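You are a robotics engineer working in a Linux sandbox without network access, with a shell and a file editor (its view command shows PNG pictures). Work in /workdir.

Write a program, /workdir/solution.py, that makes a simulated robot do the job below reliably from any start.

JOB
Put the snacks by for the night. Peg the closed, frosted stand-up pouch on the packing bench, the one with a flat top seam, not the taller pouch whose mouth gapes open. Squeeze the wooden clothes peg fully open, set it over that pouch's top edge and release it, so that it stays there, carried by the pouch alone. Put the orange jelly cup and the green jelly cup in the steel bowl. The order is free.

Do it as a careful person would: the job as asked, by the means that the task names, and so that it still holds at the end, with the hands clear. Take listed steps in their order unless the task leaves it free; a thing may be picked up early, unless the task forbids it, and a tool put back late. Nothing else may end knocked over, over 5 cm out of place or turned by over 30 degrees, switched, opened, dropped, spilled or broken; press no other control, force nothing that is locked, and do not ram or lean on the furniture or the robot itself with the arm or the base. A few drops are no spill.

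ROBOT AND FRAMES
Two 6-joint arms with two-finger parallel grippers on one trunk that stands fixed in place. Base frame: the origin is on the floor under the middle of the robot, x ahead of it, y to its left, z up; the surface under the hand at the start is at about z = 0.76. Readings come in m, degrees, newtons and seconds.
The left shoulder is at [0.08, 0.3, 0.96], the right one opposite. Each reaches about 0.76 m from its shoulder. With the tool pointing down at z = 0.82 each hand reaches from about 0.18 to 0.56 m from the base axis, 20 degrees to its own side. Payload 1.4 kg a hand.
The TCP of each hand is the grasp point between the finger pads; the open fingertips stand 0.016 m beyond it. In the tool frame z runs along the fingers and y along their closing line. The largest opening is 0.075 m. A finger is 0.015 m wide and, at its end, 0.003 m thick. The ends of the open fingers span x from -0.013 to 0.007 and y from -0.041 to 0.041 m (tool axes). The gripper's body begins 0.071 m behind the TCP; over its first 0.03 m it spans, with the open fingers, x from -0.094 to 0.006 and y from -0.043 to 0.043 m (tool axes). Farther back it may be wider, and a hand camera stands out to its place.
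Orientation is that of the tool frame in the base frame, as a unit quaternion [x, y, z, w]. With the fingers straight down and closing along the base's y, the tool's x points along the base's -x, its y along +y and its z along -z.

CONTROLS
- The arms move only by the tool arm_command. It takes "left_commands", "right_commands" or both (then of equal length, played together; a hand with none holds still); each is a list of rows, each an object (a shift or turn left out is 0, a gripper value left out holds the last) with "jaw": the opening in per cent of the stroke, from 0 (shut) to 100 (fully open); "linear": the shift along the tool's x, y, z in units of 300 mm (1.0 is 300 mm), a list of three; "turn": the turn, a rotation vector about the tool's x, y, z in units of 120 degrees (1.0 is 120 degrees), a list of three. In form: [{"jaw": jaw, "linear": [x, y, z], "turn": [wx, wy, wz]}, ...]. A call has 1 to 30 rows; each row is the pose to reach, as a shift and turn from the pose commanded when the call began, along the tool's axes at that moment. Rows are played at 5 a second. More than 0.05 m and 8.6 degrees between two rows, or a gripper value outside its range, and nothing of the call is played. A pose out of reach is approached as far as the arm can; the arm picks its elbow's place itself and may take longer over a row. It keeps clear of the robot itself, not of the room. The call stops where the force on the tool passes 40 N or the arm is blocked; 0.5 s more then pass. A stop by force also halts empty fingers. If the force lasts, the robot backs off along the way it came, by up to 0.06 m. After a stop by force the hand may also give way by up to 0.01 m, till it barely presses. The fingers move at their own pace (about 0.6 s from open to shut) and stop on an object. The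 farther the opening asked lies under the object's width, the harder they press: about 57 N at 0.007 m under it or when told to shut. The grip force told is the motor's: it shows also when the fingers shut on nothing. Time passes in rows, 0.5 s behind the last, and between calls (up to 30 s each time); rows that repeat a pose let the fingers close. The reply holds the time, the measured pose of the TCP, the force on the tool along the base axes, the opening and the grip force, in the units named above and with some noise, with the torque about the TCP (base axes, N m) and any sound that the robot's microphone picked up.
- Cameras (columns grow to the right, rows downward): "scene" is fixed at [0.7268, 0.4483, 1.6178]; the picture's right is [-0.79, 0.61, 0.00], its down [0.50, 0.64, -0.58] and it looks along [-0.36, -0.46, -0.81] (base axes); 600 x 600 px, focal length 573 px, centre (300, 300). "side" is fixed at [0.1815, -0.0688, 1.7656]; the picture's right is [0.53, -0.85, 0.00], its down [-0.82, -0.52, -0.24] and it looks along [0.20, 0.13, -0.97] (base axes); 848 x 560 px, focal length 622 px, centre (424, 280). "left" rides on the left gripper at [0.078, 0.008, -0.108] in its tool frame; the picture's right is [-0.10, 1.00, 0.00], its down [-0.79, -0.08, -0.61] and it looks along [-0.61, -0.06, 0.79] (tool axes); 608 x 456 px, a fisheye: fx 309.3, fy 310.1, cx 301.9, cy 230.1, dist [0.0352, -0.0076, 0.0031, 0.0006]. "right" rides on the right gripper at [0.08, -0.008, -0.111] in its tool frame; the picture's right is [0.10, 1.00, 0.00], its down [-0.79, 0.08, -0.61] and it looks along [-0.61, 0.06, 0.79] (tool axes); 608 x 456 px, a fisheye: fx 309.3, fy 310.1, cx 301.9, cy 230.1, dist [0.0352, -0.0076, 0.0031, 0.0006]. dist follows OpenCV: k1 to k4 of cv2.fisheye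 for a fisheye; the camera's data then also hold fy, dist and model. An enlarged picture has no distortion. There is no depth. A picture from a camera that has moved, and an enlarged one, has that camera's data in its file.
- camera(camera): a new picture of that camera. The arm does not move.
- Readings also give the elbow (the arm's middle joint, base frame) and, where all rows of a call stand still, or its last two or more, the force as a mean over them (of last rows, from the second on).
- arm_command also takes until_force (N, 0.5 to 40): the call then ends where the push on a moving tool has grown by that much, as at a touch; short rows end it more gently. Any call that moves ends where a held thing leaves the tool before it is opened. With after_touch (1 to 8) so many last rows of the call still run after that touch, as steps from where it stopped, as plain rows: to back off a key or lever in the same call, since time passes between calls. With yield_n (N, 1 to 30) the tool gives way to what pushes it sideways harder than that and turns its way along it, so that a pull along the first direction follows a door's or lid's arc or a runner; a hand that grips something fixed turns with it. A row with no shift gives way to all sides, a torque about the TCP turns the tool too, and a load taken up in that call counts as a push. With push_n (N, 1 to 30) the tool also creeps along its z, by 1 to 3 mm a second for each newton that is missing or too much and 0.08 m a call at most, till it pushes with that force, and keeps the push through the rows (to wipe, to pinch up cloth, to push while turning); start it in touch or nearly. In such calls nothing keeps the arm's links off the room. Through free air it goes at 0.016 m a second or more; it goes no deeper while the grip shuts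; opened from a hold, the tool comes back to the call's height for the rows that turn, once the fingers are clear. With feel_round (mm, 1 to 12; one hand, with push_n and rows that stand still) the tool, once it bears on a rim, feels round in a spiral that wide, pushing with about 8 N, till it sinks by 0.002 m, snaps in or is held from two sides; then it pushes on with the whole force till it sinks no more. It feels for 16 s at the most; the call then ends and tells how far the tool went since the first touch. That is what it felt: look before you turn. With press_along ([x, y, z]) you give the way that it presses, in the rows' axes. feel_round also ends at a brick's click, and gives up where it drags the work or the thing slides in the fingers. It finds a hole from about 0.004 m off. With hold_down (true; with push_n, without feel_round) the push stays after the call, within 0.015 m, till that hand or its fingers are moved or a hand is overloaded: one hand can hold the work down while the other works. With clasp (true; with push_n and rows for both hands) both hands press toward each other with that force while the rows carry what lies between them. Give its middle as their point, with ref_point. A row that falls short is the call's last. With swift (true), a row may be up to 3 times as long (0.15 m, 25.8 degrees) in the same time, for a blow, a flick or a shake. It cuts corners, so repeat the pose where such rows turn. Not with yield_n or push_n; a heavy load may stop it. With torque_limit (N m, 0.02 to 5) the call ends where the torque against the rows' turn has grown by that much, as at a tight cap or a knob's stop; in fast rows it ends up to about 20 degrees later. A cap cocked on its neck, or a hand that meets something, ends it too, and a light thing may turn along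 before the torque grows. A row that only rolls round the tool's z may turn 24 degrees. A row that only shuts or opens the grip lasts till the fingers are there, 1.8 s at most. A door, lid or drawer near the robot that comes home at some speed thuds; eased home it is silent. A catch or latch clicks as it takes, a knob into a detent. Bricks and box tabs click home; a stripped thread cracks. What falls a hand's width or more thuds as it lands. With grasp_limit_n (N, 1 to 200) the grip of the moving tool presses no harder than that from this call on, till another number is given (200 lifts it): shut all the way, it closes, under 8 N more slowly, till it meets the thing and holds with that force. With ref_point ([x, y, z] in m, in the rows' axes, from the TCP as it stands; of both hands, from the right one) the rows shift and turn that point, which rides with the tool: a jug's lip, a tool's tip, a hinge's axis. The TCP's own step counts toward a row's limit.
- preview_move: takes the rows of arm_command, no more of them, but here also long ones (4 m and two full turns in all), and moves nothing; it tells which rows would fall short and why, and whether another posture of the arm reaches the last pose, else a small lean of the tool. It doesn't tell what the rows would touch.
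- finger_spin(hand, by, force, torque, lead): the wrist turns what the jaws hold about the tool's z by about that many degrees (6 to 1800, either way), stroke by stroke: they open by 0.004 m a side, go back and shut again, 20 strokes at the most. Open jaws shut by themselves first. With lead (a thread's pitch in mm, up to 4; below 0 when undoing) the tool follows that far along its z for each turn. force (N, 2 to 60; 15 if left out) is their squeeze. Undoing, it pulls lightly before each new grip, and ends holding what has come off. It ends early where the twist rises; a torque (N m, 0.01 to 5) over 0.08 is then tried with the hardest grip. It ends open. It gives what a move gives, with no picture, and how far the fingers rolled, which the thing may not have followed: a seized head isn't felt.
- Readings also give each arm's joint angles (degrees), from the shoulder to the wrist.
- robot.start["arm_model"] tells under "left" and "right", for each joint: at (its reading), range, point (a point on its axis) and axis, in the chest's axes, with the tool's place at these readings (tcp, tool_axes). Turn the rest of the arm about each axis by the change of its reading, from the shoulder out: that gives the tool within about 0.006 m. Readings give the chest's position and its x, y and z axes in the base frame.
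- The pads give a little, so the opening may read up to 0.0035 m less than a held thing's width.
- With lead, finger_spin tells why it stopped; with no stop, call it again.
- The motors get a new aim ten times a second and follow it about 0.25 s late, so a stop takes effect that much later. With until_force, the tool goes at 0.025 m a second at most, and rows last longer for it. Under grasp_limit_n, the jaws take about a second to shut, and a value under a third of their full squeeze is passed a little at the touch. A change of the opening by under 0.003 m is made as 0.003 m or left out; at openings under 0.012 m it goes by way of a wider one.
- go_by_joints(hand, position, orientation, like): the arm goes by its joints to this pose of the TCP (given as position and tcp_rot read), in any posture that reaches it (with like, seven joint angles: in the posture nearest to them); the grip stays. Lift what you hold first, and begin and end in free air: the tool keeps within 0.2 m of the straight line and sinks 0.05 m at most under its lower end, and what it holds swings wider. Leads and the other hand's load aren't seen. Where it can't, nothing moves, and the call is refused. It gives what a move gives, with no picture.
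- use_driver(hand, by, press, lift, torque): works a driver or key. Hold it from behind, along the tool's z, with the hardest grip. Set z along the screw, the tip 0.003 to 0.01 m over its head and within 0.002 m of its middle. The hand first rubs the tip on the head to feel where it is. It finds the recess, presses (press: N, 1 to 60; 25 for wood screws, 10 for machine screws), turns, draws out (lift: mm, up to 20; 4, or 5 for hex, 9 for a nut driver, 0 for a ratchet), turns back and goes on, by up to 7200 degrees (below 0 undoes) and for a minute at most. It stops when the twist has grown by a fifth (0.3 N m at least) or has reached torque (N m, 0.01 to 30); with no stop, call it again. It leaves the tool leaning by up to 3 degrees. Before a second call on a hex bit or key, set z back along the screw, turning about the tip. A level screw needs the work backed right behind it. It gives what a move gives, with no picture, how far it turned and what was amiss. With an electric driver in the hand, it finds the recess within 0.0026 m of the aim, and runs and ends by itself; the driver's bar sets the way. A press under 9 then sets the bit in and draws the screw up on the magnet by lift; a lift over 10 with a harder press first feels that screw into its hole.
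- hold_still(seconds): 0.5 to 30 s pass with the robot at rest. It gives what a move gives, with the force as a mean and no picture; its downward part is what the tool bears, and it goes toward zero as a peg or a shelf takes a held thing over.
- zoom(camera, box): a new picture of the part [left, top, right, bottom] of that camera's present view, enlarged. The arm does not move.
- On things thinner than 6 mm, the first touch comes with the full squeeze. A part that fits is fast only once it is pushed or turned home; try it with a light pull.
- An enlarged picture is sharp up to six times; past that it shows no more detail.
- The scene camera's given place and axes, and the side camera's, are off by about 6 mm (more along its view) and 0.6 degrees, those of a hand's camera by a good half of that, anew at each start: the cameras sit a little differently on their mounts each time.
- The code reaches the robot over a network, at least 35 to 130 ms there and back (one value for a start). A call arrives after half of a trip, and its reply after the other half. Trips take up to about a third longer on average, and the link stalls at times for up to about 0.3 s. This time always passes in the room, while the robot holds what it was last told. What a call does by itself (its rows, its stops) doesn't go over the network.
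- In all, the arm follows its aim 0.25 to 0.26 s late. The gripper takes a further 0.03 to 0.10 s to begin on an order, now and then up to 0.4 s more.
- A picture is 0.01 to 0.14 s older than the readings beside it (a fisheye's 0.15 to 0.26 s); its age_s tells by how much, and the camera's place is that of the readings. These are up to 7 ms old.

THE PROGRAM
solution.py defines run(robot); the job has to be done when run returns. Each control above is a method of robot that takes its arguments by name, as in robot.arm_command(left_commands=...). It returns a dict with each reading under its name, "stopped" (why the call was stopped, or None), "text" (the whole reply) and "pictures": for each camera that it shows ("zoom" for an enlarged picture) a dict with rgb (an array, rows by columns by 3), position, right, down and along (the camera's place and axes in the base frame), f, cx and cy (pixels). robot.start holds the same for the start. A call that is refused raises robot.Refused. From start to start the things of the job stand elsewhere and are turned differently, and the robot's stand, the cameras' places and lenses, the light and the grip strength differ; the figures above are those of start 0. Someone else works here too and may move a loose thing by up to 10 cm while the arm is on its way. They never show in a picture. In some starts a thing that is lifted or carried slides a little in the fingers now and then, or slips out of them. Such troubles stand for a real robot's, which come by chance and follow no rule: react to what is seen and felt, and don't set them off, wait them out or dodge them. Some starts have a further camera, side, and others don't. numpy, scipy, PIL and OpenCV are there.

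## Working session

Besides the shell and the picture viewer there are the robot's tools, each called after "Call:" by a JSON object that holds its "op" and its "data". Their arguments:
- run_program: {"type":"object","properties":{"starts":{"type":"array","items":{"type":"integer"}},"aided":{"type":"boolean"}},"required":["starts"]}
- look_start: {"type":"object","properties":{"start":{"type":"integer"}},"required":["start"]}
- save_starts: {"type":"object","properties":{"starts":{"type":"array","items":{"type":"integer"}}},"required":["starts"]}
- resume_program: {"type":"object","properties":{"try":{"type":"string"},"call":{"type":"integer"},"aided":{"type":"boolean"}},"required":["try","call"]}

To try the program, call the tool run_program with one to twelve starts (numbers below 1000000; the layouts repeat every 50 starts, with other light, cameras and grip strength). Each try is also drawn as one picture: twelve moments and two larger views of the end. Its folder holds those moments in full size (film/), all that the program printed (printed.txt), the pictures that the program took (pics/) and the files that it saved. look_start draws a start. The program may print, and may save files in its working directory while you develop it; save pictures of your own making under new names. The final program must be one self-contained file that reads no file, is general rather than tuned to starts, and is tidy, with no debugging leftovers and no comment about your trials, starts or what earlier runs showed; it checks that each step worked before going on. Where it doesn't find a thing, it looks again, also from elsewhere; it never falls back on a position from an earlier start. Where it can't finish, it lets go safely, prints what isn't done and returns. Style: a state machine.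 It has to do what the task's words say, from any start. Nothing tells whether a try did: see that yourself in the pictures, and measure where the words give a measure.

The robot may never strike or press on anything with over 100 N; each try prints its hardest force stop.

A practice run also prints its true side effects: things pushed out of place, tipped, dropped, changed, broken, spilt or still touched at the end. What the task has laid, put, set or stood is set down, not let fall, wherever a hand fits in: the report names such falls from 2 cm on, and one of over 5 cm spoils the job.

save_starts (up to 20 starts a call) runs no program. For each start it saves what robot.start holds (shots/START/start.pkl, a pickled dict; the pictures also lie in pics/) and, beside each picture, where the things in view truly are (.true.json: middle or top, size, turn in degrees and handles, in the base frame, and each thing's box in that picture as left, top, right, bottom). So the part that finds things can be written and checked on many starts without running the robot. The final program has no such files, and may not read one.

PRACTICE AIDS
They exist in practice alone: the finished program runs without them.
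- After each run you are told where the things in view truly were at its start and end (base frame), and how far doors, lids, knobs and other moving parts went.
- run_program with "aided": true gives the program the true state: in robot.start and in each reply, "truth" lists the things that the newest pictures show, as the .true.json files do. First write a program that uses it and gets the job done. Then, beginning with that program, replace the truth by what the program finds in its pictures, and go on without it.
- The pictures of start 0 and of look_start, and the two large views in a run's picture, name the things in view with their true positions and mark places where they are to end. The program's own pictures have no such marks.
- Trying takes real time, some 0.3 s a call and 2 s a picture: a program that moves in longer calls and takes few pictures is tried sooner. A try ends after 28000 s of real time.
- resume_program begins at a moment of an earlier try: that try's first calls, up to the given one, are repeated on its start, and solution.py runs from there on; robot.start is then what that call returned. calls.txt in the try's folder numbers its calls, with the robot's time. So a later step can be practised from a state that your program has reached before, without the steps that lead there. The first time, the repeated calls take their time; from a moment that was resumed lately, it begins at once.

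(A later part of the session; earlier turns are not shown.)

```bash
cd /workdir && sed -n 300,570p src/e_job.py; cat src/z_debug.py
```

```text
        return self.next_task()

    # ---------------------------------------------------------- choosing

    def bowl_arm(self):
        return min(self.arms.values(), key=lambda arm: apart(arm.frames(HOME)[0], self.places['bowl']))

    def choose_taker(self):
        """Picks the arm that will set the peg."""
        options = [(self.plan.onto_pouch(arm, TAIL_GRIP)[0] + (arm is self.taker), arm) for arm in self.arms.values()]
        self.taker = need(max(options, key=first), 'the top of the pouch is out of reach')

    def direct_grasp(self, place):
        """The arm that can take the thing straight on to its goal, with its grasp's merit and pose."""
        if self.task in CUPS:
            return self.bowl_arm(), *self.plan.grasp(self.bowl_arm(), self.task, place)
        found = self.plan.grasp(self.taker, 'peg', place, by_tails=True) if on_its_side(place) else (-np.inf, None)
        return self.taker, *found

    def relay_pose(self, arm, grip):
        """The merit and the tool's pose of setting the thing down for the hand that takes it on."""
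        return self.plan.onto_bench(arm, self.task, grip, lambda place: self.direct_grasp(place)[1])

    def choose_grasp(self):
        """The arm and the tool's pose for taking the thing, by way of a relay if that is much easier."""
        name, place = self.task, self.places[self.task]
        arm, merit, tool = self.direct_grasp(place)
        options = [(merit + 2 + self.steps / 10, (arm, tool))]
        for arm, facing in itertools.product(self.arms.values(), (0, 180) if name == 'peg' else [0]):
            merit, tool = self.plan.grasp(arm, name, place, facing=facing)
            if name == 'peg' and merit - 2 > options[0][0]:
                merit += max(self.relay_pose(arm, between_pads(inverse(tool) @ place))[0], -30)
            elif name == 'peg':
                continue
            options.append((merit, (arm, tool)))
        return max(options, key=first)[1]

    # ---------------------------------------------------------- finding things

    def calibrate(self, arm):
        """Corrects the place of the hand's camera by where it shows the fingertips."""
        for _ in range(4):
            view = self.link.look(arm.name, at(arm.tool @ shift(0.006, 0, 0.016)), 0.058)
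            tips = find_fingertips(view, arm.tool, arm.width)
            if tips is not None:
                true, rays = tips[0], tips[1] - at(view.frame)
                rays /= norm(rays, axis=1, keepdims=True)
                across = np.eye(3) - rays[:, :, None] * rays[:, None, :]
                camera = np.linalg.solve(across.sum(0), np.einsum('kij,kj->i', across, true))
                if norm(across[0] @ (true[0] - camera)) < 0.0008 and norm(camera - at(view.frame)) < 0.016:
                    self.link.offsets[arm.name] += (camera - at(view.frame)) @ arm.tool[:3, :3]
                    return
            arm.line(shift(-0.01, 0, 0.035) @ arm.tool)

    def locate(self, name, camera, view, around=(0.5, 0.0), half=0.42):
        """A thing's pose as one camera sees it, or None."""
        tilt, height = (3, 0.012) if camera in self.arms else (0.6, 0.002)
        doubt = (0.01, 0.01, height, tilt, tilt, 5)
        if name in CUPS:
            inside = cup_in_bowl(view, name, self.places['bowl']) if 'bowl' in self.places else None
            if inside is not None:
                return inside
            fits = (fit_any_cup(self.link.look(camera, at(guess), 0.05), name, guess, doubt)
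                    for guess in rough_cups(view, name, around, half)[:3])
        elif name == 'peg':
            fits = (fit_lying_peg(self.link.look(camera, at(guess), 0.06), guess, doubt)
                    for guess in rough_pegs(view, around, half))
        elif name == 'bowl':
            fits = (fit_bowl(view, guess, doubt) for guess in rough_bowls(view, around, half))
        else:
            guesses = sorted(rough_pouches(view, around, half), key=lambda guess: norm(at(guess)[:2] - around[:2]))
            closes = ((self.link.look(camera, at(guess), 0.1), guess) for guess in guesses[:3])
            fits = (fit_pouch(close, match_pouch(close, guess, 0.045, range(0, 360, 3)), doubt)
                    for close, guess in closes)
        return next((place for place, quality in fits if quality > 0.6 and not self.plan.on_sealer(view, place)), None)

    def note(self, name, place):
        self.places[name] = settle(name, place)

    def survey(self):
        """Looks anew, with the fixed cameras, for all that stands on the bench; what is hidden keeps its place."""
        self.nudge(-self.nudged)
        wanted = [name for name in ('bowl', 'pouch', *TASKS) if name not in self.loads()]
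        for camera in self.link.fixed:
            if wanted:
                view = self.link.look(camera)
                self.plan.map_bench(view)
            for name in list(wanted):
                area = (at(self.places[name]), 0.18) if name in self.places else ()
                place = self.locate(name, camera, view, *area)
                if place is not None:
                    self.note(name, place)
                    wanted.remove(name)

    def search(self, name):
        """Looks for a thing with a hand's camera from several places, and with the fixed cameras again."""
        points = [np.r_[spot, BENCH] for spot in LOOKOUTS]
        if name in CUPS:
            points.insert(0, at(self.places['bowl']) - BOWL_DEPTH * UP)
        for point in points:
            options = [(*self.plan.vantage(arm, point, lambda toward: 3 - 3 * toward[:, Z], (0.36, 0.42), ('bowl',)), arm)
                       for arm in self.arms.values() if arm.held is None]
            merit, tool, arm = max(options, key=first)
            if np.isfinite(merit):
                self.travel(arm, tool)
                self.survey()
                place = self.locate(name, arm.name, self.link.look(arm.name), point, 0.2)
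                if place is not None:
                    self.note(name, place)
                self.go_home(arm)
            if name in self.places:
                return
        raise Setback(f'the {name} is not to be found')

    def anchor(self, name, place):
        """Takes a hand camera's word for where a thing is; a small difference applies to all known places."""
        move = (at(place) - at(self.places[name])) * [1, 1, 0]
        if norm(move) < (0.03 if self.sightings else 0.06):
            self.nudge(move)
        self.note(name, place)

    def nudge(self, move):
        self.nudged = self.nudged + move
        for name in self.places:
            self.places[name] = pose(move) @ self.places[name]

    def trim_cameras(self):
        """Corrects the fixed cameras by the mean of the differences that the hands' cameras have shown."""
        self.sightings += 1
        share = self.nudged / self.sightings
        self.nudged = self.nudged - share
        self.plan.map_frame = pose(share) @ self.plan.map_frame
        for camera in self.link.fixed:
            self.link.offsets[camera] += share

    def track(self, arm, name, reach):
        """The pose of a cup or the peg, seen from close by."""
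        known = self.places[name]
        foot, rest = footprint(name, known)
        view = self.link.look(arm.name, at(known), 0.04 + reach)
        doubt = (0.008, 0.008, 0.008, 3, 3, 4)
        if name == 'peg':
            roughs, fit = rough_pegs(view, at(foot), 0.04 + reach), lambda guess: fit_lying_peg(view, guess, doubt)
        else:
            roughs, fit = rough_cups(view, name, at(foot), 0.03 + reach), lambda guess: fit_cup(view, name, guess, doubt)
        guesses = [known, *(pose([*at(rough)[:2], BENCH], foot[:3, :3]) @ rest for rough in roughs[:1])]
        place, quality = max(map(fit, guesses), key=second)
        if quality < 0.5 or apart(place, known) > reach:
            raise Setback(f'the {name} is not where it was')
        self.anchor(name, place)
        return place

    def see_load(self, arm):
        """Measures anew how the open peg sits between the fingers, where it may have slid or swung."""
        self.feel_load(arm)
        grip = between_pads(arm.held.grip @ shift((self.pinch - arm.width) / TAILS_TAPER))
        view = self.link.look(arm.name, at(arm.tool @ grip), 0.055)
        peg, quality = fit_peg(view, arm.tool @ grip, (0.003, 0.001, 0.0008, 1, 1.2, 2), PEG_OPEN)
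        swings = arm.tool @ PADS @ turn(Y, np.array([-20, 20])) @ inverse(PADS) @ grip
        if quality < 0.7 and any(fit_peg(view, swung, (0.003, 0.0015, 0.0008, 1, 1.2, 4), PEG_OPEN)[1] > quality + 0.25
                                 for swung in swings):
            raise BadGrip('the peg has swung between the fingers')
        arm.held, self.pinch = Held('peg', inverse(arm.tool) @ peg if quality > 0.45 else grip), arm.width

    def see_mouth(self, arm, reach=0.0):
        """The pose of the held peg's mouth in the seam's frame; with a reach, the pouch is sought anew."""
        peg = arm.tool @ arm.held.grip
        view = self.link.look(arm.name, (at(peg) + at(self.pouch)) / 2, 0.065 + reach)
        pouch, quality = self.pouch, 0.0
        if not reach:
            pouch, quality = fit_pouch(view, match_pouch(view, pouch, 0.008, [0]), (0.005, 0.005, 0.003, 0.2, 0.5, 1))
        if quality < 0.3:
            pouch, quality = seek_pouch(view, self.pouch, reach + 0.01)
        if quality < 0.3:
            raise Setback('the pouch is not where it was')
        self.pouch = pouch
        self.anchor('pouch', pouch)
        return inverse(pouch @ SEAM) @ peg @ MOUTH

    # ---------------------------------------------------------- moving and holding

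    def travel(self, arm, goal):
        joints = goal if goal.ndim == 1 else arm.solve(goal)[0]
        stopped = arm.follow(self.plan.route(arm, joints), 1.0 if arm.held is None else 0.7)
        if stopped:
            raise Setback(f'the {arm.name} arm stopped: {stopped}')

    def go_home(self, arm):
        if norm(arm.joints - HOME) > 4:
            self.travel(arm, HOME)

    def back_off(self, arm, *moves):
        """Makes the first of these moves (back along the fingers, up) that is within reach."""
        for back, up in moves:
            goal = shift(z=up) @ arm.tool @ shift(z=-back)
            if arm.solve(goal)[1] > 1:
                arm.line(goal, 0.3)
                return

    def free_arms(self, keep):
        """Takes both arms out of the way, the empty one first."""
        for arm in sorted(self.arms.values(), key=lambda arm: arm.held is not None):
            if arm.held is not None and not self.bears(arm):
                arm.held = None
            if arm.held is None and arm.width < 0.02:
                arm.grip(0.044)
            if self.plan.clearance(arm, arm.joints, arm.width) < 0.015:
                passing = arm.held is None and self.loads()
                self.back_off(arm, *([(0.06, 0)] if passing else []), (0.01, 0.04), (0, 0.03), (0.04, 0))
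            if arm.held is not None and arm.held.by_tails:
                arm.grip(0, SHUT_FORCE)
            if arm.held is not None and not keep:
                self.set_down(arm)
            self.go_home(arm)

    def dab(self, across, drop):
        """One stroke of the peg, that much farther across the seam and lower than the last.

        Returns where its mouth is then seen, across and above the seam, and its height by the readings.
        """
        arm, mouth = self.arm, self.arm.held.grip @ MOUTH
        stopped = arm.stroke(mouth, across * (self.pouch @ SEAM)[:3, Y] - drop * UP)
        if stopped:
            raise Setback(f'the {arm.name} arm stopped: {stopped}')
        if abs(arm.width - self.pinch) > 0.00055:
            self.back_off(arm, (0, 0.03))
            raise Slide
        return *at(self.see_mouth(arm))[1:], at(arm.tool @ mouth)[Z]

    def loads(self):
        return [arm.held.name for arm in self.arms.values() if arm.held is not None]

    def bears(self, arm):
        least, most = GRIP_WIDTH[arm.held.name]
        return least < arm.width < most

    def feel_load(self, arm):
        if not self.bears(arm):
            raise Setback(f'the {arm.held.name} is not in the {arm.name} hand')

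    def squeeze_fully(self, arm):
        """Squeezes the peg's tails with all force; returns the width over them."""
        if arm.grip(0) > TAILS_OPEN:
            raise BadGrip('the peg does not open fully')
        self.feel_load(arm)
        return arm.width

    def release(self, arm):
        arm.grip(RELEASE[arm.held.name])
        arm.held = None

    def set_down(self, arm):
        name = arm.held.name
        tool = need(self.relay_pose(arm, arm.held.grip), f'no place to set the {name} down')
        self.go_home(self.plan.other(arm))
        self.travel(arm, shift(z=0.05) @ tool)
        arm.place(shift(z=0.015) @ tool)
        arm.line(tool, 0.2)
        for _ in range(4):
            before = at(arm.tool)[Z]
            arm.line(shift(z=-0.006) @ arm.tool, 0.2)
            if before - at(arm.tool)[Z] < 0.0025:
                break
        self.note(name, arm.tool @ arm.held.grip)
        self.release(arm)
        self.back_off(arm, (0.03, -0.012))
        self.back_off(arm, (0.01, 0.03), (0, 0.04))


def run(robot):
    Job(robot).run()


# ---- development hooks
import functools, pickle, time as _time, traceback
np.set_printoptions(precision=1, suppress=True, linewidth=200)
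_S = dict(n=0, truth=None, link=None, pic=0)
def _true(name):
    key = dict(green='jelly cup', orange='jelly cup', peg='clothes peg', pouch='green wafer roll pouch', bowl='steel mixing bowl')[name]
    return [t for t in (_S['truth'] or []) if t['name'] == key]
class _Spy:
    def __init__(s, r): s.r = r; s.start = r.start; s.Refused = r.Refused
    def __getattr__(s, k):
        f = getattr(s.r, k)
        def g(**kw):
            o = f(**kw); _S['n'] += 1
            if 'truth' in o and o.get('pictures'): _S['truth'] = o['truth']
            if o.get('pictures'): _S['cam'] = kw['camera']
            if o.get('stopped'): print('   STOP', o['stopped'])
            if 'sound' in o.get('text', '') or 'heard' in o.get('text', ''): print('   SOUND', [l for l in o['text'].split('\n') if 'sound' in l or 'heard' in l])
            return o
        return g
def _wrap_fit(fname, pieces, name):
    f = globals()[fname]
    def g(view, *a, **k):
        place, q = f(view, *a, **k)
        nm = a[0] if name is None else name
        cam = _S.get('cam'); txt = ''
        T = _true(nm)
        if T and 'yaw' in T[0]:
            t = min(T, key=lambda t: norm(np.array(t['centre']) - at(place)))
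            dz = dict(green=0.011, orange=0.011, peg=-0.003, pouch=-0.0245, bowl=-0.045)[nm]
            txt = f" err {(at(place) + [0, 0, dz] - t['centre']) * 1000} yaw {(heading(place) - t['yaw'] + 180) % 360 - 180:.1f} ttilt {t['tilt']}"
        if cam in ('left', 'right'):
            txt += f" intool {at(inverse(_S['link'].arms[cam].tool) @ place) * 1000} up {place[2, :3] * 57.3}"
        _S['pic'] += 1
        print(f"  [{_S['n']}] #{_S['pic']} {cam} {nm} q={q:.2f} at {at(place) * 1000}{txt}")
        if cam not in ('left', 'right') and q > 0.8: return place, q
        im = np.ascontiguousarray((view.rgb[..., ::-1] * 255).astype(np.uint8))
        P = pieces(a, k)
        pts = carry(place, outline(view, P, place, 0.0015 if nm != 'bowl' else 0.008) if P else np.r_[ROLL_ENDS, grid(np.linspace(-.065, .065, 40), [0], [0.0545]).T])
        for u in view.project(pts).clip(-5000, 5000): cv2.circle(im, np.int32(np.round(u * 8)), 10, (0, 0, 255), -1, cv2.LINE_AA, 3)
        cv2.imwrite(f"fit{_S['pic']:03d}_{cam}_{nm}_{q:.2f}.jpg", im)
        if cam in ('left', 'right') or q < 0.6:
            pickle.dump(dict(f=fname, data=view.data, frame=view.frame, gain=_S['link'].gains[cam], a=a, k=k, out=(place, q), truth=T, tool=_S['link'].arms[cam].tool if cam in ('left', 'right') else None), open(f"fit{_S['pic']:03d}.pkl", 'wb'))
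        return place, q
    globals()[fname] = g
_wrap_fit('fit_cup', lambda a, k: CUP, None)
_wrap_fit('fit_peg', lambda a, k: peg_slats(a[2] if len(a) > 2 else 0), 'peg')
_wrap_fit('fit_lying_peg', lambda a, k: peg_slats(), 'peg')
_wrap_fit('fit_bowl', lambda a, k: [circle(BOWL_RIM, count=72)], 'bowl')
_wrap_fit('fit_pouch', lambda a, k: None, 'pouch')
def _wrap(cls, name, after=None):
    f = getattr(cls, name)
    @functools.wraps(f)
    def g(s, *a, **k):
        if after is None: print(f"[{_S['n']}] t={s.link.readings['time']} {name.upper()} {s.todo} {s.arm and s.arm.name}")
        o = f(s, *a, **k)
        if after: print(f"  [{_S['n']}] {name}", after(s, a, o))
        return o
    setattr(cls, name, g)
for _n in ('prepare', 'choose', 'inspect', 'take', 'lift', 'approach', 'relay', 'put_in_bowl', 'hand_over', 'squeeze', 'hover', 'feel_edge', 'straddle', 'let_go', 'check_peg', 'recover', 'give_up', 'search'):
    if hasattr(Job, _n): _wrap(Job, _n)
_wrap(Arm, 'grip', lambda s, a, o: f"{s.name} {a} -> {o} F={s.link.readings[s.name + '_grasp_force']}")
_wrap(Arm, 'line', lambda s, a, o: f"{s.name} left {untwist(inverse(s.tool) @ a[0]) * [1000, 1000, 1000, 1, 1, 1]} F={s.link.readings[s.name + '_contact_force']} w={s.width}")
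_wrap(Job, 'calibrate', lambda s, a, o: s.link.offsets[a[0].name] * 1000)
_wrap(Job, 'dab', lambda s, a, o: f'{np.array(a) * 1000} -> {np.array(o) * 1000} edge {(s.edge or 0) * 1000:.1f}')
_wrap(Job, 'choose_taker', lambda s, a, o: f'{s.taker.name}')
for _n in ('into_bowl', 'onto_bench', 'vantage'): _wrap(Planner, _n, lambda s, a, o: f'{a[0].name} {o[0]:.2f}')
def _mouth(s, a, o):
    txt = f"{at(o) * 1000} tip {o[Y, X] * 57.3:.1f} lean {o[X, X] * 57.3:.1f} skew {o[Y, Y] * 57.3:.1f} w={a[0].width}"
    j, p = [t for t in _S['truth'] or [] if t['name'] == 'clothes peg jaw'], _true('pouch')
    if j and p and 'yaw' in p[0]:
        F = shift(*p[0]['centre']) @ turn(Z, p[0]['yaw'])
        if F[:3, X] @ s.pouch[:3, X] < 0: F = F @ turn(Z, 180)
        tv = carry(inverse(F @ shift(z=0.0255) @ SEAM), [j[0]['pivot']])[0] - [0, 0, 0.036]
        ev = at(o @ inverse(MOUTH)) - [0, 0, 0.036]
        txt += f" | pivot est {ev * 1000} true {tv * 1000} jaw {j[0]['now']} ptilt {p[0]['tilt']}"
    elif p: txt += ' SOFT' * ('yaw' not in p[0])
    return txt
_wrap(Job, 'see_mouth', _mouth)
_pc = peg_cover
def peg_cover(v, g, r):
    o = _pc(v, g, r); print(f'  cover {o:.2f}'); cv2.imwrite(f"cover{_S['n']}.jpg", (v.rgb[..., ::-1] * 255).astype(np.uint8))
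    pickle.dump(dict(data=v.data, frame=v.frame, gain=_S['link'].gains[_S['cam']], a=(g, r)), open(f"cover{_S['n']}.pkl", 'wb')); return o
_wrap(Job, 'trim_cameras', lambda s, a, o: f'{s.link.offsets[s.link.fixed[0]] * 1000}')
_fe = fork_evidence
def fork_evidence(v, p):
    o = _fe(v, p); print(f'  fork {o:.3f}'); return o
def run(robot):
    import io, contextlib
    with open('log.txt', 'w', buffering=1) as log, contextlib.redirect_stdout(log):
        spy = _Spy(robot)
        if os.path.exists('/workdir/noside.txt') and 'side' in spy.start['pictures'] and (int(spy.start['left_position'][0] * 1e4 + .5) % 2 or 'all' in open('/workdir/noside.txt').read()):
            spy.start = dict(spy.start, pictures={k: v for k, v in spy.start['pictures'].items() if k != 'side'}); print('no side')
        job = Job(spy); _S['link'] = job.link
        if os.environ.get('X') or os.path.exists('/workdir/todo.txt'): job.todo = open('/workdir/todo.txt').read().split(); globals()['MOST_STEPS'] = 36
        try: job.run()
        except Exception: traceback.print_exc(file=log)
    L = open('log.txt').read().split('\n')
    print('\n'.join(l[:150] for l in L if l and not l.startswith(('[', '  [', '  fork', '  cover', '   SOUND')))[-500:])
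import os
```

```bash
cd /workdir && cat src/b_vision.py
```

```text
# ------------------------------------------------------------------ seeing

COLOURS = {  # ranges of hue, saturation and value
    'green': ((118, 170), (0.42, 1), (0.12, 1)),
    'orange': ((12, 36), (0.42, 1), (0.12, 1)),
    'wood': ((30, 55), (0.21, 0.8), (0.12, 1)),
    'rolls': ((62, 116), (0.25, 1), (0.15, 1)),
    'teal': ((165, 195), (0.25, 0.7), (0.2, 1)),
    'bench': ((196, 216), (0.33, 1), (0.2, 1)),
    'grey': ((0, 360), (0, 0.3), (0, 1)),
}
BENCH_BLUE = np.array([0.59, 1.0, 1.26])


class Lens:
    """A camera's place and projection."""

    def __init__(self, picture):
        self.data = picture
        self.size = np.array(picture['rgb'].shape[1::-1])
        self.frame = pose(picture['position'], np.stack([picture[k] for k in ('right', 'down', 'along')], 1))

    def project(self, points):
        local = (np.asarray(points) - at(self.frame)) @ self.frame[:3, :3]
        radius = norm(local[..., :2], axis=-1, keepdims=True) + 1e-12
        angle = np.minimum(np.arctan2(radius, local[..., 2:]), 1.5)
        if self.data.get('model') == 'fisheye':
            spread = angle * np.polyval([*self.data['dist'][::-1], 1], angle ** 2)
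        else:
            spread = np.tan(angle)
        focal = [self.data['f'], self.data.get('fy', self.data['f'])]
        centre = [self.data['cx'] - 0.5, self.data['cy'] - 0.5]
        return local[..., :2] / radius * spread * focal + centre

    def scale(self, point):
        """Pixels per metre at a point."""
        return self.data['f'] / norm(point - at(self.frame))

    def shows(self, points):
        pixels = self.project(points)
        return ((pixels > 1) & (pixels < self.size - 2)).all(-1)


class View(Lens):
    """A picture with its camera."""

    def __init__(self, picture, gain=1.0):
        super().__init__(picture)
        self.rgb = cv2.GaussianBlur(np.float32(picture['rgb'] * gain / 255), (0, 0), 0.7).clip(0, 1)
        self.hsv = cv2.cvtColor(self.rgb, cv2.COLOR_RGB2HSV)

    def read(self, image, points):
        """The image's values where the points appear, zero outside the picture."""
        pixels = np.moveaxis(self.project(points), -1, 0)[::-1]
        return map_coordinates(image, pixels, np.float32, order=1)

    def flatten(self, image, frame, half, step):
        """The image laid onto a square in the frame's xy plane."""
        ticks = np.arange(-round(half / step), round(half / step) + 1) * step
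        x, y = np.meshgrid(ticks, ticks)
        return self.read(image, carry(frame, np.stack([x, y, 0 * x], -1)))

    def colour(self, name):
        low, high = np.array(COLOURS[name], float).T
        return cv2.inRange(self.hsv, low, high) // 255


def white_balance(picture):
    """Gains that bring the bench's blue close to its usual hue."""
    view = View(picture)
    blue = view.rgb[cv2.inRange(view.hsv, (185, 0.3, 0.35), (225, 0.8, 1)) > 0]
    if len(blue) < 1000:
        return np.ones(3)
    blue = np.median(blue, 0)
    return (BENCH_BLUE * blue[1] / blue) ** 0.85


def disc(radius):
    return cv2.getStructuringElement(cv2.MORPH_ELLIPSE, (2 * int(round(radius)) + 1,) * 2)


def grow(mask, pixels):
    return cv2.dilate(mask.astype(np.uint8), disc(pixels))


def sharpen(view, mask):
    """Moves a mask's edge to halfway between the colours on either side of it."""
    inside, outside = cv2.erode(mask, disc(2)), 1 - grow(mask, 3)
    unlike = []
    for part in (inside, outside):
        colour = cv2.GaussianBlur(view.rgb * part[..., None], (0, 0), 3)
        weight = cv2.GaussianBlur(np.float32(part), (0, 0), 3)[..., None] + 1e-9
        unlike.append(norm(view.rgb - colour / weight, axis=-1))
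    return inside | (1 - outside) & (unlike[0] < unlike[1])


def blobs(view, colour, height, around, half, step=0.001):
    """Patches of a colour on a level plane, as (pose, length, width, area)."""
    plane = shift(around[0], around[1], height)
    flat = (view.flatten(view.colour(colour), plane, half, step) > 0.5).astype(np.uint8)
    flat = cv2.morphologyEx(flat, cv2.MORPH_CLOSE, np.ones((3, 3)))
    for contour in cv2.findContours(flat, cv2.RETR_EXTERNAL, cv2.CHAIN_APPROX_SIMPLE)[0]:
        (column, row), sides, angle = cv2.minAreaRect(contour)
        place = plane @ shift(column * step - half, row * step - half)
        yield (place @ turn(Z, angle + 90 * (sides[1] > sides[0])), max(sides) * step,
               min(sides) * step, cv2.contourArea(contour) * step ** 2)


def stencil(flat, points, step):
    """For each spot of a flattened image, the image's mean over the points laid around that spot."""
    cells = np.round(np.asarray(points)[:, :2] / step).astype(int)
    border, size = abs(cells).max(), len(flat)
    padded = np.pad(flat, border)
    return sum(padded[row:row + size, column:column + size] for column, row in cells + border) / len(cells)


def peaks(votes, least, spacing, step):
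    """Up to three highest spots of a flattened image, as (shift from its middle, row, column)."""
    votes, middle = np.float32(votes), len(votes) // 2
    for _ in range(3):
        row, column = np.unravel_index(votes.argmax(), votes.shape)
        if votes[row, column] > least:
            yield shift((column - middle) * step, (row - middle) * step), row, column
        cv2.circle(votes, (int(column), int(row)), round(spacing / step), 0, -1)


def outline(view, pieces, frame, spacing):
    """Points, in the body's frame, on the outline of a body made of convex pieces."""
    flats = [view.project(carry(frame, piece)).astype(np.float32) for piece in pieces]
    hulls = [cv2.convexHull(flat, returnPoints=False)[:, 0] for flat in flats]
    result = []
    for k, (piece, hull) in enumerate(zip(pieces, hulls)):
        points = np.concatenate([np.linspace(a, b, int(norm(b - a) / spacing) + 1, endpoint=False)
                                 for a, b in zip(piece[hull], piece[np.roll(hull, 1)])])
        others = [flats[j][hulls[j]] for j in range(len(pieces)) if j != k]
        result += [point for point, pixel in zip(points, view.project(carry(frame, points)))
                   if all(cv2.pointPolygonTest(other, tuple(pixel), True) < -1 for other in others)]
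    return np.array(result)


def soften(errors):
    """Residuals whose squares grow only slowly for outliers."""
    return np.sign(errors) * np.sqrt(np.log1p(errors ** 2))


def refine(residuals, start):
    """Least squares on parameters that are counted in their own standard deviations."""
    def total(x):
        return np.r_[residuals(x), x]

    def slope(x):
        return np.stack([(total(x + d) - total(x - d)) / 0.02 for d in 0.01 * np.eye(len(x))], 1)

    return least_squares(total, start, slope, method='lm', max_nfev=25).x


def fit_outline(view, mask, hidden, pieces, guess, doubt, grain=0.0004):
    """Moves a body until its outline lies on the mask's edge.

    doubt: how far the guess may be off, as a twist in the body's frame.
    Returns the pose and the share of the outline that agrees with the picture.
    """
    mask = mask.astype(np.uint8)
    edge = (cv2.distanceTransform(1 - mask, cv2.DIST_L2, 0) - cv2.distanceTransform(mask, cv2.DIST_L2, 0)
            + mask - 0.5) / view.scale(at(guess))
    grain = max(grain, 0.8 / view.scale(at(guess)))
    step, doubt = np.zeros(6), np.array(doubt, float)
    for tolerance in (8 * grain, 3 * grain, grain, grain):
        frame = guess @ twist(step * doubt)
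        every = outline(view, pieces, frame, 3 * grain)
        placed = carry(frame, every)
        points = every[view.shows(placed) & (view.read(hidden, placed) < 0.5)]
        if len(points) < 12:
            return guess, 0.0

        def errors(step):
            return view.read(edge, carry(guess @ twist(step * doubt), points))

        step = refine(lambda step: 12 / np.sqrt(len(points)) * soften(errors(step) / tolerance), step)
    agreeing = np.sum(abs(errors(step)) < 2 * grain)
    return guess @ twist(step * doubt), agreeing / max(len(points), 0.5 * len(every))


def rough_cups(view, colour, around, half):
    """Patches that may be the cup: vivid, or amid bare bench. The likeliest first."""
    middle, rated = grid(*[np.linspace(-0.012, 0.012, 7)] * 2, [0.012]).T, []
    for place, length, width, area in blobs(view, colour, BENCH + 0.008, around, half):
        if 0.018 < length < 0.06 and width > 0.013 and area > 0.0002 and area > 0.55 * length * width:
            cup = pose([*at(place)[:2], BENCH])
            vivid = np.percentile(view.read(view.hsv[..., 1], carry(cup, middle)), 85)
            rated.append((2 * vivid + view.read(view.colour('bench'), carry(cup, circle(0.035))).mean(), cup))
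    return [cup for rating, cup in sorted(rated, key=first, reverse=True) if rating > 1.25]


def rough_pegs(view, around, half, step=0.002):
    """Wooden bars of the peg's length, the likeliest first."""
    plane = shift(around[0], around[1], BENCH + PEG_HALF[Z])
    wood = view.flatten(view.colour('wood') * (view.rgb[..., 1] - view.rgb[..., 2]), plane, half, step)
    wood = np.minimum(wood, 0.18) / 0.18
    bare = stencil(view.flatten(view.colour('bench'), plane, half, step), circle(0.045, count=16), step)
    thirds = [grid(middle + np.array([-0.008, 0, 0.008]), (-0.002, 0.002), [0]).T for middle in (-0.023, 0, 0.023)]
    flanks = [grid(np.linspace(-0.03, 0.03, 5), [side], [0]).T for side in (-0.018, 0.018)]
    flanks += [grid(end * np.array([0.042, 0.048, 0.054]), [0], [0]).T for end in (-1, 1)]
    turns = turn(Z, np.arange(0, 180, 7.5))
    votes = np.array([np.min([stencil(wood, carry(turned, part), step) for part in thirds], 0)
                      - 0.5 * np.sum([stencil(wood, carry(turned, part), step) for part in flanks], 0)
                      for turned in turns])
    return [plane @ spot @ turns[votes[:, row, column].argmax()]
            for spot, row, column in peaks(votes.max(0) * (0.4 + bare), 0.15, 0.04, step)]


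def rough_pouches(view, around, half):
    return [pose([*at(place)[:2], BENCH + ROLLS_HEIGHT]) for place, length, width, area
            in blobs(view, 'rolls', BENCH + 0.065, around, half, 0.002) if area > 0.0012 and length < 0.25]


def rough_bowls(view, around, half, step=0.004):
    """The circle on the rim's level that is grey inside and coloured outside."""
    plane, grey = shift(around[0], around[1], BENCH + BOWL_HEIGHT), view.colour('grey')
    inside, outside = (view.flatten(image, plane, half + BOWL_RIM, step) for image in (grey, 1 - grey))
    votes = np.mean([stencil(inside, [0.92 * point], step) * stencil(outside, [1.08 * point], step)
                     for point in circle(BOWL_RIM)], 0)
    return [plane @ spot for spot, row, column in peaks(votes, 0.35, 0.1, step)][:1]


def cup_in_bowl(view, colour, bowl, step=0.002):
    """Where a patch of the cup's colour lies on the steel of the bowl's bottom, or None."""
    plane = bowl @ shift(z=0.01 - BOWL_DEPTH)
    sight = at(view.frame) - at(plane)
    if sight[Z] < 0.9 * norm(sight[:2]):
        return None
    jelly, steel = (view.flatten(view.colour(name), plane, 0.1, step) for name in (colour, 'grey'))
    votes = stencil(jelly, np.r_[circle(0.004, count=4), circle(0.008, count=8)], step)
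    votes *= stencil(steel, circle(0.028, count=16), step)
    return next((plane @ spot @ shift(z=-0.01) for spot, row, column in peaks(votes, 0.25, 0.02, step)
                 if norm(at(spot)) < 0.065), None)


def find_sealer(views):
    """The middle of the sealer's teal base, or None."""
    base = SEALER_HALF * grid(np.linspace(-1, 1, 12), (-1, 0, 1), (-1, 0, 1)).T
    lever = carry(SEALER_LEVER, grid(np.linspace(-0.05, 0.15, 10), (-0.015, 0, 0.015), (-0.01, 0.01)).T)
    x, y = grid(np.arange(0.5, 1.0, 0.01), np.arange(-0.7, 0.0, 0.01))
    places = shift(x, y, BENCH + SEALER_HALF[Z])
    points = carry(places, np.r_[base, lever])
    votes = sum(view.read(view.colour('teal') - view.colour('bench').astype(np.float32), points).mean(1)
                for view in views)
    return places[votes.argmax()] if votes.max() > 0.1 else None


def fit_cup(view, colour, guess, doubt):
    scale = view.scale(at(guess))
    near = np.zeros(view.rgb.shape[:2], np.uint8)
    cv2.circle(near, np.int32(view.project(at(guess) + 0.008 * UP)), int(0.03 * scale), 1, -1)
    body = cv2.morphologyEx(view.colour(colour) & near, cv2.MORPH_CLOSE, disc(0.002 * scale))
    body = binary_fill_holes(body)
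    near = grow(body, 0.004 * scale)
    mask = binary_fill_holes(body | near & (view.rgb[..., 0] > 0.62 * view.rgb[..., 2]))
    return fit_outline(view, mask, 0 * near, CUP, guess, doubt, 0.0005)


def fit_any_cup(view, colour, foot, doubt):
    """Fits the cup standing on its flange or, if that fits badly, in the other ways it can rest."""
    upright, lying, inverted = RESTS[colour]
    place, quality = fit_cup(view, colour, foot @ upright, doubt)
    if quality > 0.8:
        return place, quality
    guesses = [foot @ inverted, *(foot @ turn(Z, np.arange(0, 360, 45)) @ lying)]
    tipped = max((fit_cup(view, colour, guess, np.r_[doubt[:3], 10, 3, 10]) for guess in guesses), key=second)
    return tipped if tipped[1] > quality + 0.15 else (place, quality)


def fit_bowl(view, guess, doubt):
    grey = cv2.morphologyEx(view.colour('grey'), cv2.MORPH_CLOSE, disc(0.004 * view.scale(at(guess))))
    return fit_outline(view, grey, 0 * grey, [circle(BOWL_RIM, count=72)], guess, doubt, 0.0015)


def wood_masks(view, scale):
    """Where the peg is, and where something dark may hide it."""
    wood = cv2.morphologyEx(view.colour('wood'), cv2.MORPH_OPEN, disc(0.0003 * scale))
    wood = binary_fill_holes(sharpen(view, wood))
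    return wood, cv2.erode(np.uint8(~wood & (view.hsv[..., 2] < 0.4)), disc(0.0007 * scale))


def fit_peg(view, guess, doubt, opening=0.0):
    wood, hidden = wood_masks(view, view.scale(at(guess)))
    return fit_outline(view, wood, hidden, peg_slats(opening), guess, doubt, 0.0003)


def fit_lying_peg(view, guess, doubt):
    """Fits the peg on the bench, whose blue also sets off the shaded sides."""
    scale = view.scale(at(guess))
    wood, hidden = wood_masks(view, scale)
    whole = grow(wood, 0.012 * scale) & (view.rgb[..., 0] > 0.75 * view.rgb[..., 2])
    whole = binary_fill_holes(cv2.morphologyEx(whole, cv2.MORPH_CLOSE, disc(0.0012 * scale)))
    nearer = pose(0.07 * (at(view.frame) - at(guess))) @ guess
    return max((fit_outline(view, mask, hidden & ~mask, peg_slats(), start, doubt, 0.0003)
                for mask, start in ((whole, guess), (whole, nearer), (wood, guess))), key=second)


def fork_evidence(view, peg):
    """Above zero if the gap between the peg's tails shows at its -x end, below if at its +x end."""
    facing = np.sign(carry(inverse(peg), [at(view.frame)])[0, Y]) * PEG_HALF[Y]

    def shade(along, across):
        points = carry(peg, grid(along, [facing], across).T)
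        red, blue = (np.log(view.read(view.rgb[..., channel], points) + 0.05) for channel in (0, 2))
        return np.stack([red, 2 * (red - blue)], 1)

    oddness = []
    for end in (-1, 1):
        wood = np.median(shade(end * np.linspace(0.006, 0.014, 9), (-0.004, -0.003, 0.003, 0.004)), 0)
        gap = shade(end * np.linspace(0.02, 0.034, 15), (-0.002, -0.0015, -0.001, 0.001, 0.0015, 0.002))
        oddness.append(norm(gap - wood, axis=1).mean())
    return oddness[0] - oddness[1]


def orient_peg(view, peg):
    """The same pose with the peg's mouth and hinge the right way round."""
    ways = [peg @ turn(Z, yaw) @ turn(X, roll) for roll in (0, 90) for yaw in (0, 180)]
    return max(ways, key=lambda way: fork_evidence(view, way))


def peg_cover(view, guess, reach):
    """The largest share of the clamped peg that shows as wood near a guess, with none beside its jaws."""
    wood = np.float32(wood_masks(view, view.scale(at(guess)))[0])
    ticks = np.arange(-reach, reach, 0.001)
    moves = grid(ticks, ticks, [0]).T @ view.frame[:3, :3].T
    pegs = (pose(moves) @ guess)[:, None] @ turn(Y, np.arange(-12, 13, 3))
    slat = carry(turn(Y, -PEG_ON_SEAM / 2), grid(np.linspace(-0.02, 0.032, 14), [0], [0.004]).T)
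    flanks = grid(np.linspace(0.02, 0.036, 5), [0], (-0.012, 0.012)).T
    inside, beside = (view.read(wood, carry(pegs, points)).mean(-1) for points in (np.r_[slat, slat * [1, 1, -1]], flanks))
    return np.max(inside * (beside < 0.6))


def find_fingertips(view, tool, width):
    """Where the corners of both fingertips appear, near where they should be; or None."""
    blue, green, red = view.rgb[..., 2], view.rgb[..., 1], view.rgb[..., 0]
    brightness = view.hsv[..., 2] + 3 * np.maximum(np.maximum(red, green) - blue - 0.04, 0)
    half, step, tips = 0.016, 0.0001, []
    for side in (-1, 1):
        plane = tool @ shift(0.006, side * (width / 2 + 0.0016), 0.016) @ turn(Y, -31)
        flat = view.flatten(brightness, plane, half, step)
        dark = np.uint8(flat < np.mean(np.percentile(flat, (2, 60))))
        labels = cv2.connectedComponents(cv2.morphologyEx(dark, cv2.MORPH_OPEN, disc(3)))[1]
        base = labels[:, 0][labels[:, 0] > 0]
        if not len(base):
            return None
        rows, columns = np.nonzero(labels == np.bincount(base).argmax())
        seen = np.array([columns.max(), rows[columns > columns.max() - 8].mean()]) * step - half
        tips.append((at(plane), at(plane @ shift(*seen))))
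    return np.swapaxes(tips, 0, 1)


def ring_likeness(view, frame, half, step):
    """How much each spot of a square in the frame's xy plane looks like the end of a wafer roll."""
    flat = view.flatten(view.rgb[..., 1] - 0.6 * view.rgb[..., 2], frame, half, step)
    ticks = np.arange(-round(0.006 / step), round(0.006 / step) + 1) * step
    radius = np.hypot(*np.meshgrid(ticks, ticks))
    hole, wall = radius < 0.0031, (radius > 0.0039) & (radius < 0.006)

    def mean(image, where):
        return cv2.filter2D(image, -1, np.float32(where / where.sum()))

    variance = np.maximum(mean(flat ** 2, hole | wall) - mean(flat, hole | wall) ** 2, 0)
    return (mean(flat, wall) - mean(flat, hole)) / (2.2 * np.sqrt(variance + 1.5e-4))


def match_pouch(view, guess, reach, headings, step=0.0005):
    """Slides and turns the pattern of roll ends around a guess to where it fits best."""
    border = round(0.045 / step)
    likeness = cv2.dilate(ring_likeness(view, guess, reach + 0.045, step), disc(0.0012 / step))
    turns = turn(Z, np.array(headings))
    votes = np.array([stencil(likeness, carry(turned, ROLL_ENDS), step)[border:-border, border:-border]
                      for turned in turns])
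    spot, row, column = next(peaks(votes.max(0), -np.inf, reach, step))
    return guess @ spot @ turns[votes[:, row, column].argmax()]


def fit_pouch(view, guess, doubt, step=0.0002):
    """Refines the pouch's pose on its roll ends; returns it and the share of them that agree."""
    x, doubt = np.zeros(6), np.array(doubt, float)
    for reach in (0.003, 0.002, 0.0015):
        frame, count, ends, spots = guess @ twist(x * doubt), round(reach / step), [], []
        for end in ROLL_ENDS:
            likeness = ring_likeness(view, frame @ pose(end), reach + 0.006, step)[30:-30, 30:-30]
            row, column = np.unravel_index(likeness.argmax(), likeness.shape)
            if likeness.max() > 0.5:
                ends.append(end)
                spots.append(end + [(column - count) * step, (row - count) * step, 0])
        if len(ends) < 5:
            return guess, 0.0
        pixels = view.project(carry(frame, spots))

        def errors(x):
            return (view.project(carry(guess @ twist(x * doubt), ends)) - pixels) / view.scale(at(guess))

        x = refine(lambda x: 4 * soften(errors(x).ravel() / (0.25 * reach)), x)
    return guess @ twist(x * doubt), np.sum(norm(errors(x), axis=1) < 0.0007) / len(ROLL_ENDS)


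def seek_pouch(view, guess, reach):
    """Fits the pouch from close by, also nearer or farther than guessed if that agrees better."""
    sight, best = at(view.frame) - at(guess), (guess, 0.0)
    for rise in (0, 0.01, -0.01, 0.02):
        rough = match_pouch(view, pose(rise * sight / sight[Z]) @ guess, reach, range(-10, 11, 2))
        best = max(best, fit_pouch(view, rough, (0.005, 0.005, 0.008, 3, 3, 3)), key=second)
        if best[1] > 0.65:
            break
    return best
```

```bash
cd /workdir && cat x_stroke.py; cat mouth.py; cat st.sh lg.sh; ls runs | tail -12; cat runs/076*/printed.txt | head -120
```

```text
np.set_printoptions(precision=1, suppress=True, linewidth=200)
def run(robot):
    class L:
        readings = robot.start
        def move(s, **k):
            s.readings = robot.arm_command(**k); return s.readings['stopped']
    link = L(); arm = Arm(link, 'left'); M = shift(0.017, 0, 0.025) @ turn(Y, -30) @ MOUTH
    arm.line(shift(z=0.03) @ arm.tool)
    print(arm.joints)
    q = arm.joints; print((at(arm.frames(q + np.eye(6))[-1] @ M) - at(arm.frames(q)[-1] @ M)).T * 1000)
    def series(tag, f, n=8):
        P = []
        for k in range(n):
            f(k); P.append(at(arm.tool @ M) * 1000)
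        P = np.array(P); P -= P[0]
        print(tag, 'x', P[:, 0], 'y', P[:, 1], 'z', P[:, 2])
    def go(stations, n=5):
        aim = arm.solve(arm.command)[0]
        arm.play(arm.frames(through([aim + s for s in [np.zeros(6), *stations]], n)[1:])[-1])
    e = np.eye(6)
    series('A', lambda k: arm.stroke(M, np.zeros(3)))
    series('B', lambda k: go([-2.5 * e[1], -1.25 * e[1], 0 * e[1]]))
    series('B slow', lambda k: go([-2.5 * e[1], -1.0 * e[1], -0.4 * e[1], 0 * e[1]]))
    series('C', lambda k: go([0.12 * e[1]], 2), 12)
    go([-3 * e[1], -1.5 * e[1]])
    series('C fine', lambda k: go([0.05 * e[1]], 1), 20)
import sys,re
# compact view of the seating: per dab (seen y, seen z | true y, true z | height by readings)
for run in sys.argv[1:]:
  L=open(f'runs/{run}/log.txt').read().split('\n');o=run;cur=''
  num=lambda s:[float(x) for x in s.split()]
  for l in L:
    m=re.search(r'\[(\d+)\] see_mouth \[(.*?)\] tip (\S+) lean (\S+) skew (\S+) w=(\S+)(?: \| pivot est \[(.*?)\] true \[(.*?)\] jaw (\S+) ptilt (\S+))?',l)
    if m:
        e=num(m[2]);cur=f'{e[1]:.1f},{e[2]:.1f}'
        if m[7]: t=num(m[8]);p=num(m[7]);cur+=f'|{t[1]-p[1]+e[1]:.1f},{t[2]:.0f}'+(f' pt{m[10]}' if m[10]!='0' else '')
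        elif 'SOFT' in l:cur+=' SOFT'
        last=m
    elif ' dab ' in l:
        h=num(re.search(r'-> \[(.*?)\]',l)[1])[2];E=float(l.split()[-1]);o+=f' ({cur}|{h-E if st else h-900:.1f})'
    elif re.search(r'FEEL|STRADDLE|LET_GO',l):
        st='STRADDLE' in l;o+='\n'+re.sub(r' t=\S+| \[\'.*','',l)+f' x{num(last[2])[0]:.0f} tip{last[3]} lean{last[4]} skew{last[5]} w{last[6]}'
    elif re.search(r'grip \w+ \(0, (28|14|6)\)',l):o+=' '+l.split('->')[1]
    elif re.match('[a-z_]+:',l):o+='\n'+l
  print(o)
#!/bin/sh
# st.sh run: states, troubles and grips in one line each
grep -E "^\[|^[a-z]|STOP|grip .*\(0," runs/$1/log.txt | grep -vE "CHOOSE|PREPARE|LIFT|RECOVER|\(0, (3|28|14)\)|\(0,\)" | sed -E "s/ t=[0-9.]+//; s/\['.*'\]//; s/; the commanded.*//; s/ +/ /g; s/ F=.*//" | tr '\n' '|' | fold -w 4000; echo
#!/bin/sh
# lg.sh run from to [pattern to drop]
awk -v a=$2 -v b=$3 '{ if (match($0,/\[[0-9]+\]/)) n=substr($0,RSTART+1,RLENGTH-2)+0; if (n>=a && n<=b) print }' runs/$1/log.txt | grep -vE " side | scene |${4:-ZZZ}" | sed -E 's/ +/ /g; s/ttilt/tt/; s/ptilt/pt/' | cut -c1-${5:-170}
071_start19
071_start2
071_start5
071_start6
072_start6
073_start6
074_start6
075_start15
075_start6
075_start8
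075_start9
076_start15
[  6.2  36.7  59.3  49.6  37.4 -58.4]
[[-3.1 -0.1 -3.7 -4.3  1.5 -1.6]
 [-9.1  0.   0.4  0.5  3.2 -0.4]
 [ 0.  -9.  -6.2 -1.9 -1.7 -0.2]]
A x [ 0.   0.9  0.4 -0.3  0.6  0.4  0.5  0.2] y [ 0.   0.1 -0.7 -0.7 -0.8 -0.4 -0.3 -0.1] z [ 0.   5.7  2.2  2.   1.2  3.2 -1.2  5.9]
B x [ 0.  -0.4  0.7  0.8  1.3 -0.1  1.7  0.5] y [ 0.  -0.3 -0.3 -0.3  0.3 -0.6  0.3  0. ] z [ 0.  -1.5  1.7 -0.9  2.1  1.   0.7  0.4]
B slow x [ 0.   0.2  1.6  0.7  0.6  0.6 -0.1  1.2] y [ 0.  -0.5  0.6  1.   0.7  0.7  0.5  0.9] z [ 0.  -0.4  1.9 -1.1  1.3  0.4  1.1  1.9]
C x [0.  0.2 0.4 1.  1.4 0.2 0.7 1.1 1.9 1.5 1.4 1.7] y [ 0.  -0.1  0.2 -1.1  0.1 -0.  -0.  -0.  -0.5  0.5 -0.2 -0.5] z [  0.   -1.8  -1.7  -1.2  -2.2  -6.4  -7.4  -7.5  -8.4 -10.6 -11.8 -11.6]
C fine x [ 0.   0.   0.1 -0.1 -0.1 -0.   0.1  0.1  0.6  0.5  0.5  0.5  0.5  0.5 -0.8 -0.3 -0.2 -0.2 -0.2 -0. ] y [ 0.   0.   0.2 -0.3 -0.3 -0.2 -0.2 -0.2 -0.4 -0.4 -0.4 -0.3 -0.4 -0.4 -0.7  0.   0.  -0.1 -0.1  0.1] z [ 0.   0.  -0.8 -1.  -1.  -1.  -1.  -1.1 -1.2 -1.1 -1.2 -1.6 -1.7 -1.7 -5.  -5.  -5.1 -5.  -5.1 -6. ]
```

```bash
cd /workdir && python3 mouth.py 075_start15 075_start6 075_start8 075_start9 2>&1 | cut -c1-130
```

```text
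075_start15
take: the green is not where it was
[211] FEEL_EDGE x43 tip-6.3 lean-0.3 skew0.6 w0.0073 (8.0,2.6|8.3,4|25.1) (8.5,2.3|8.5,3|24.4) (5.4,2.0|6.0,1|23.2) (6.8,-0.3|6.5,
[242] STRADDLE x34 tip-16.3 lean-0.6 skew10.2 w0.0074 (2.3,-0.7|-5.3,-2 pt4|1.2) (1.0,-0.4|-6.3,-3 pt4|0.8) (1.1,-0.7|-6.0,-3 pt4|
[289] LET_GO x28 tip-8.5 lean-1.7 skew-0.5 w0.0074  0.0077 F=30.0  0.0083 F=15.8  0.0088 F=8.5
check_peg: the peg has not stayed on the pouch
take: no hand can get at the peg
take: no hand can get at the peg
take: no hand can get at the peg
take: no hand can get at the peg
take: no hand can get at the peg
take: no hand can get at the peg
take: no hand can get at the peg
take: no hand can get at the peg
take: no hand can get at the peg
take: no hand can get at the peg
take: no hand can get at the peg
take: no hand can get at the peg
take: no hand can get at the peg
075_start6
take: the green is not where it was
[165] FEEL_EDGE x-44 tip0.2 lean-0.0 skew-0.2 w0.0065 (1.4,8.4|1.0,9|16.6) (3.3,6.7|3.2,8|15.7) (5.2,3.7|5.4,6|13.6) (5.0,4.1|5.4,
[186] STRADDLE x-38 tip1.2 lean1.0 skew-0.0 w0.0068 (-1.5,0.2|-1.8,0|0.4) (-0.6,-4.8|-1.9,-3|-3.2)
[191] LET_GO x-40 tip0.3 lean-0.1 skew1.4 w0.0068  0.007 F=28.3  0.007 F=16.8  0.0096 F=7.6
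075_start8
take: the orange is not where it was
inspect: the orange is not where it was
[218] FEEL_EDGE x45 tip-0.1 lean-0.2 skew-0.4 w0.0072 (10.4,5.5|10.1,5|19.7) (7.5,4.1|7.5,4|18.0) (7.0,3.1|6.3,1|16.2) (5.7,0.1|5.
[233] STRADDLE x38 tip-1.7 lean-1.3 skew-0.7 w0.0072 (2.1,0.2|1.4,0|-0.1) (0.4,-1.4|0.2,-2|-2.2)
[238] LET_GO x41 tip-1.3 lean-1.2 skew-1.0 w0.0072  0.0074 F=30.6  0.0082 F=15.2  0.0089 F=10.0
075_start9
take: the orange is not where it was
[197] FEEL_EDGE x-46 tip0.1 lean-2.0 skew0.5 w0.0076 (4.6,5.4|5.4,6|24.6) (4.8,1.9|5.6,2|20.7) (5.8,2.7|6.3,3|21.4) (5.8,2.9|5.6,0
[218] STRADDLE x-48 tip1.3 lean3.4 skew-1.4 w0.0076 (-3.5,0.1|-2.1,0|0.4) (-1.3,-4.4|0.2,-4|-3.5)
[223] LET_GO x-52 tip0.3 lean1.5 skew-0.2 w0.0076  0.008 F=30.3  0.0088 F=16.5  0.0102 F=7.3
```

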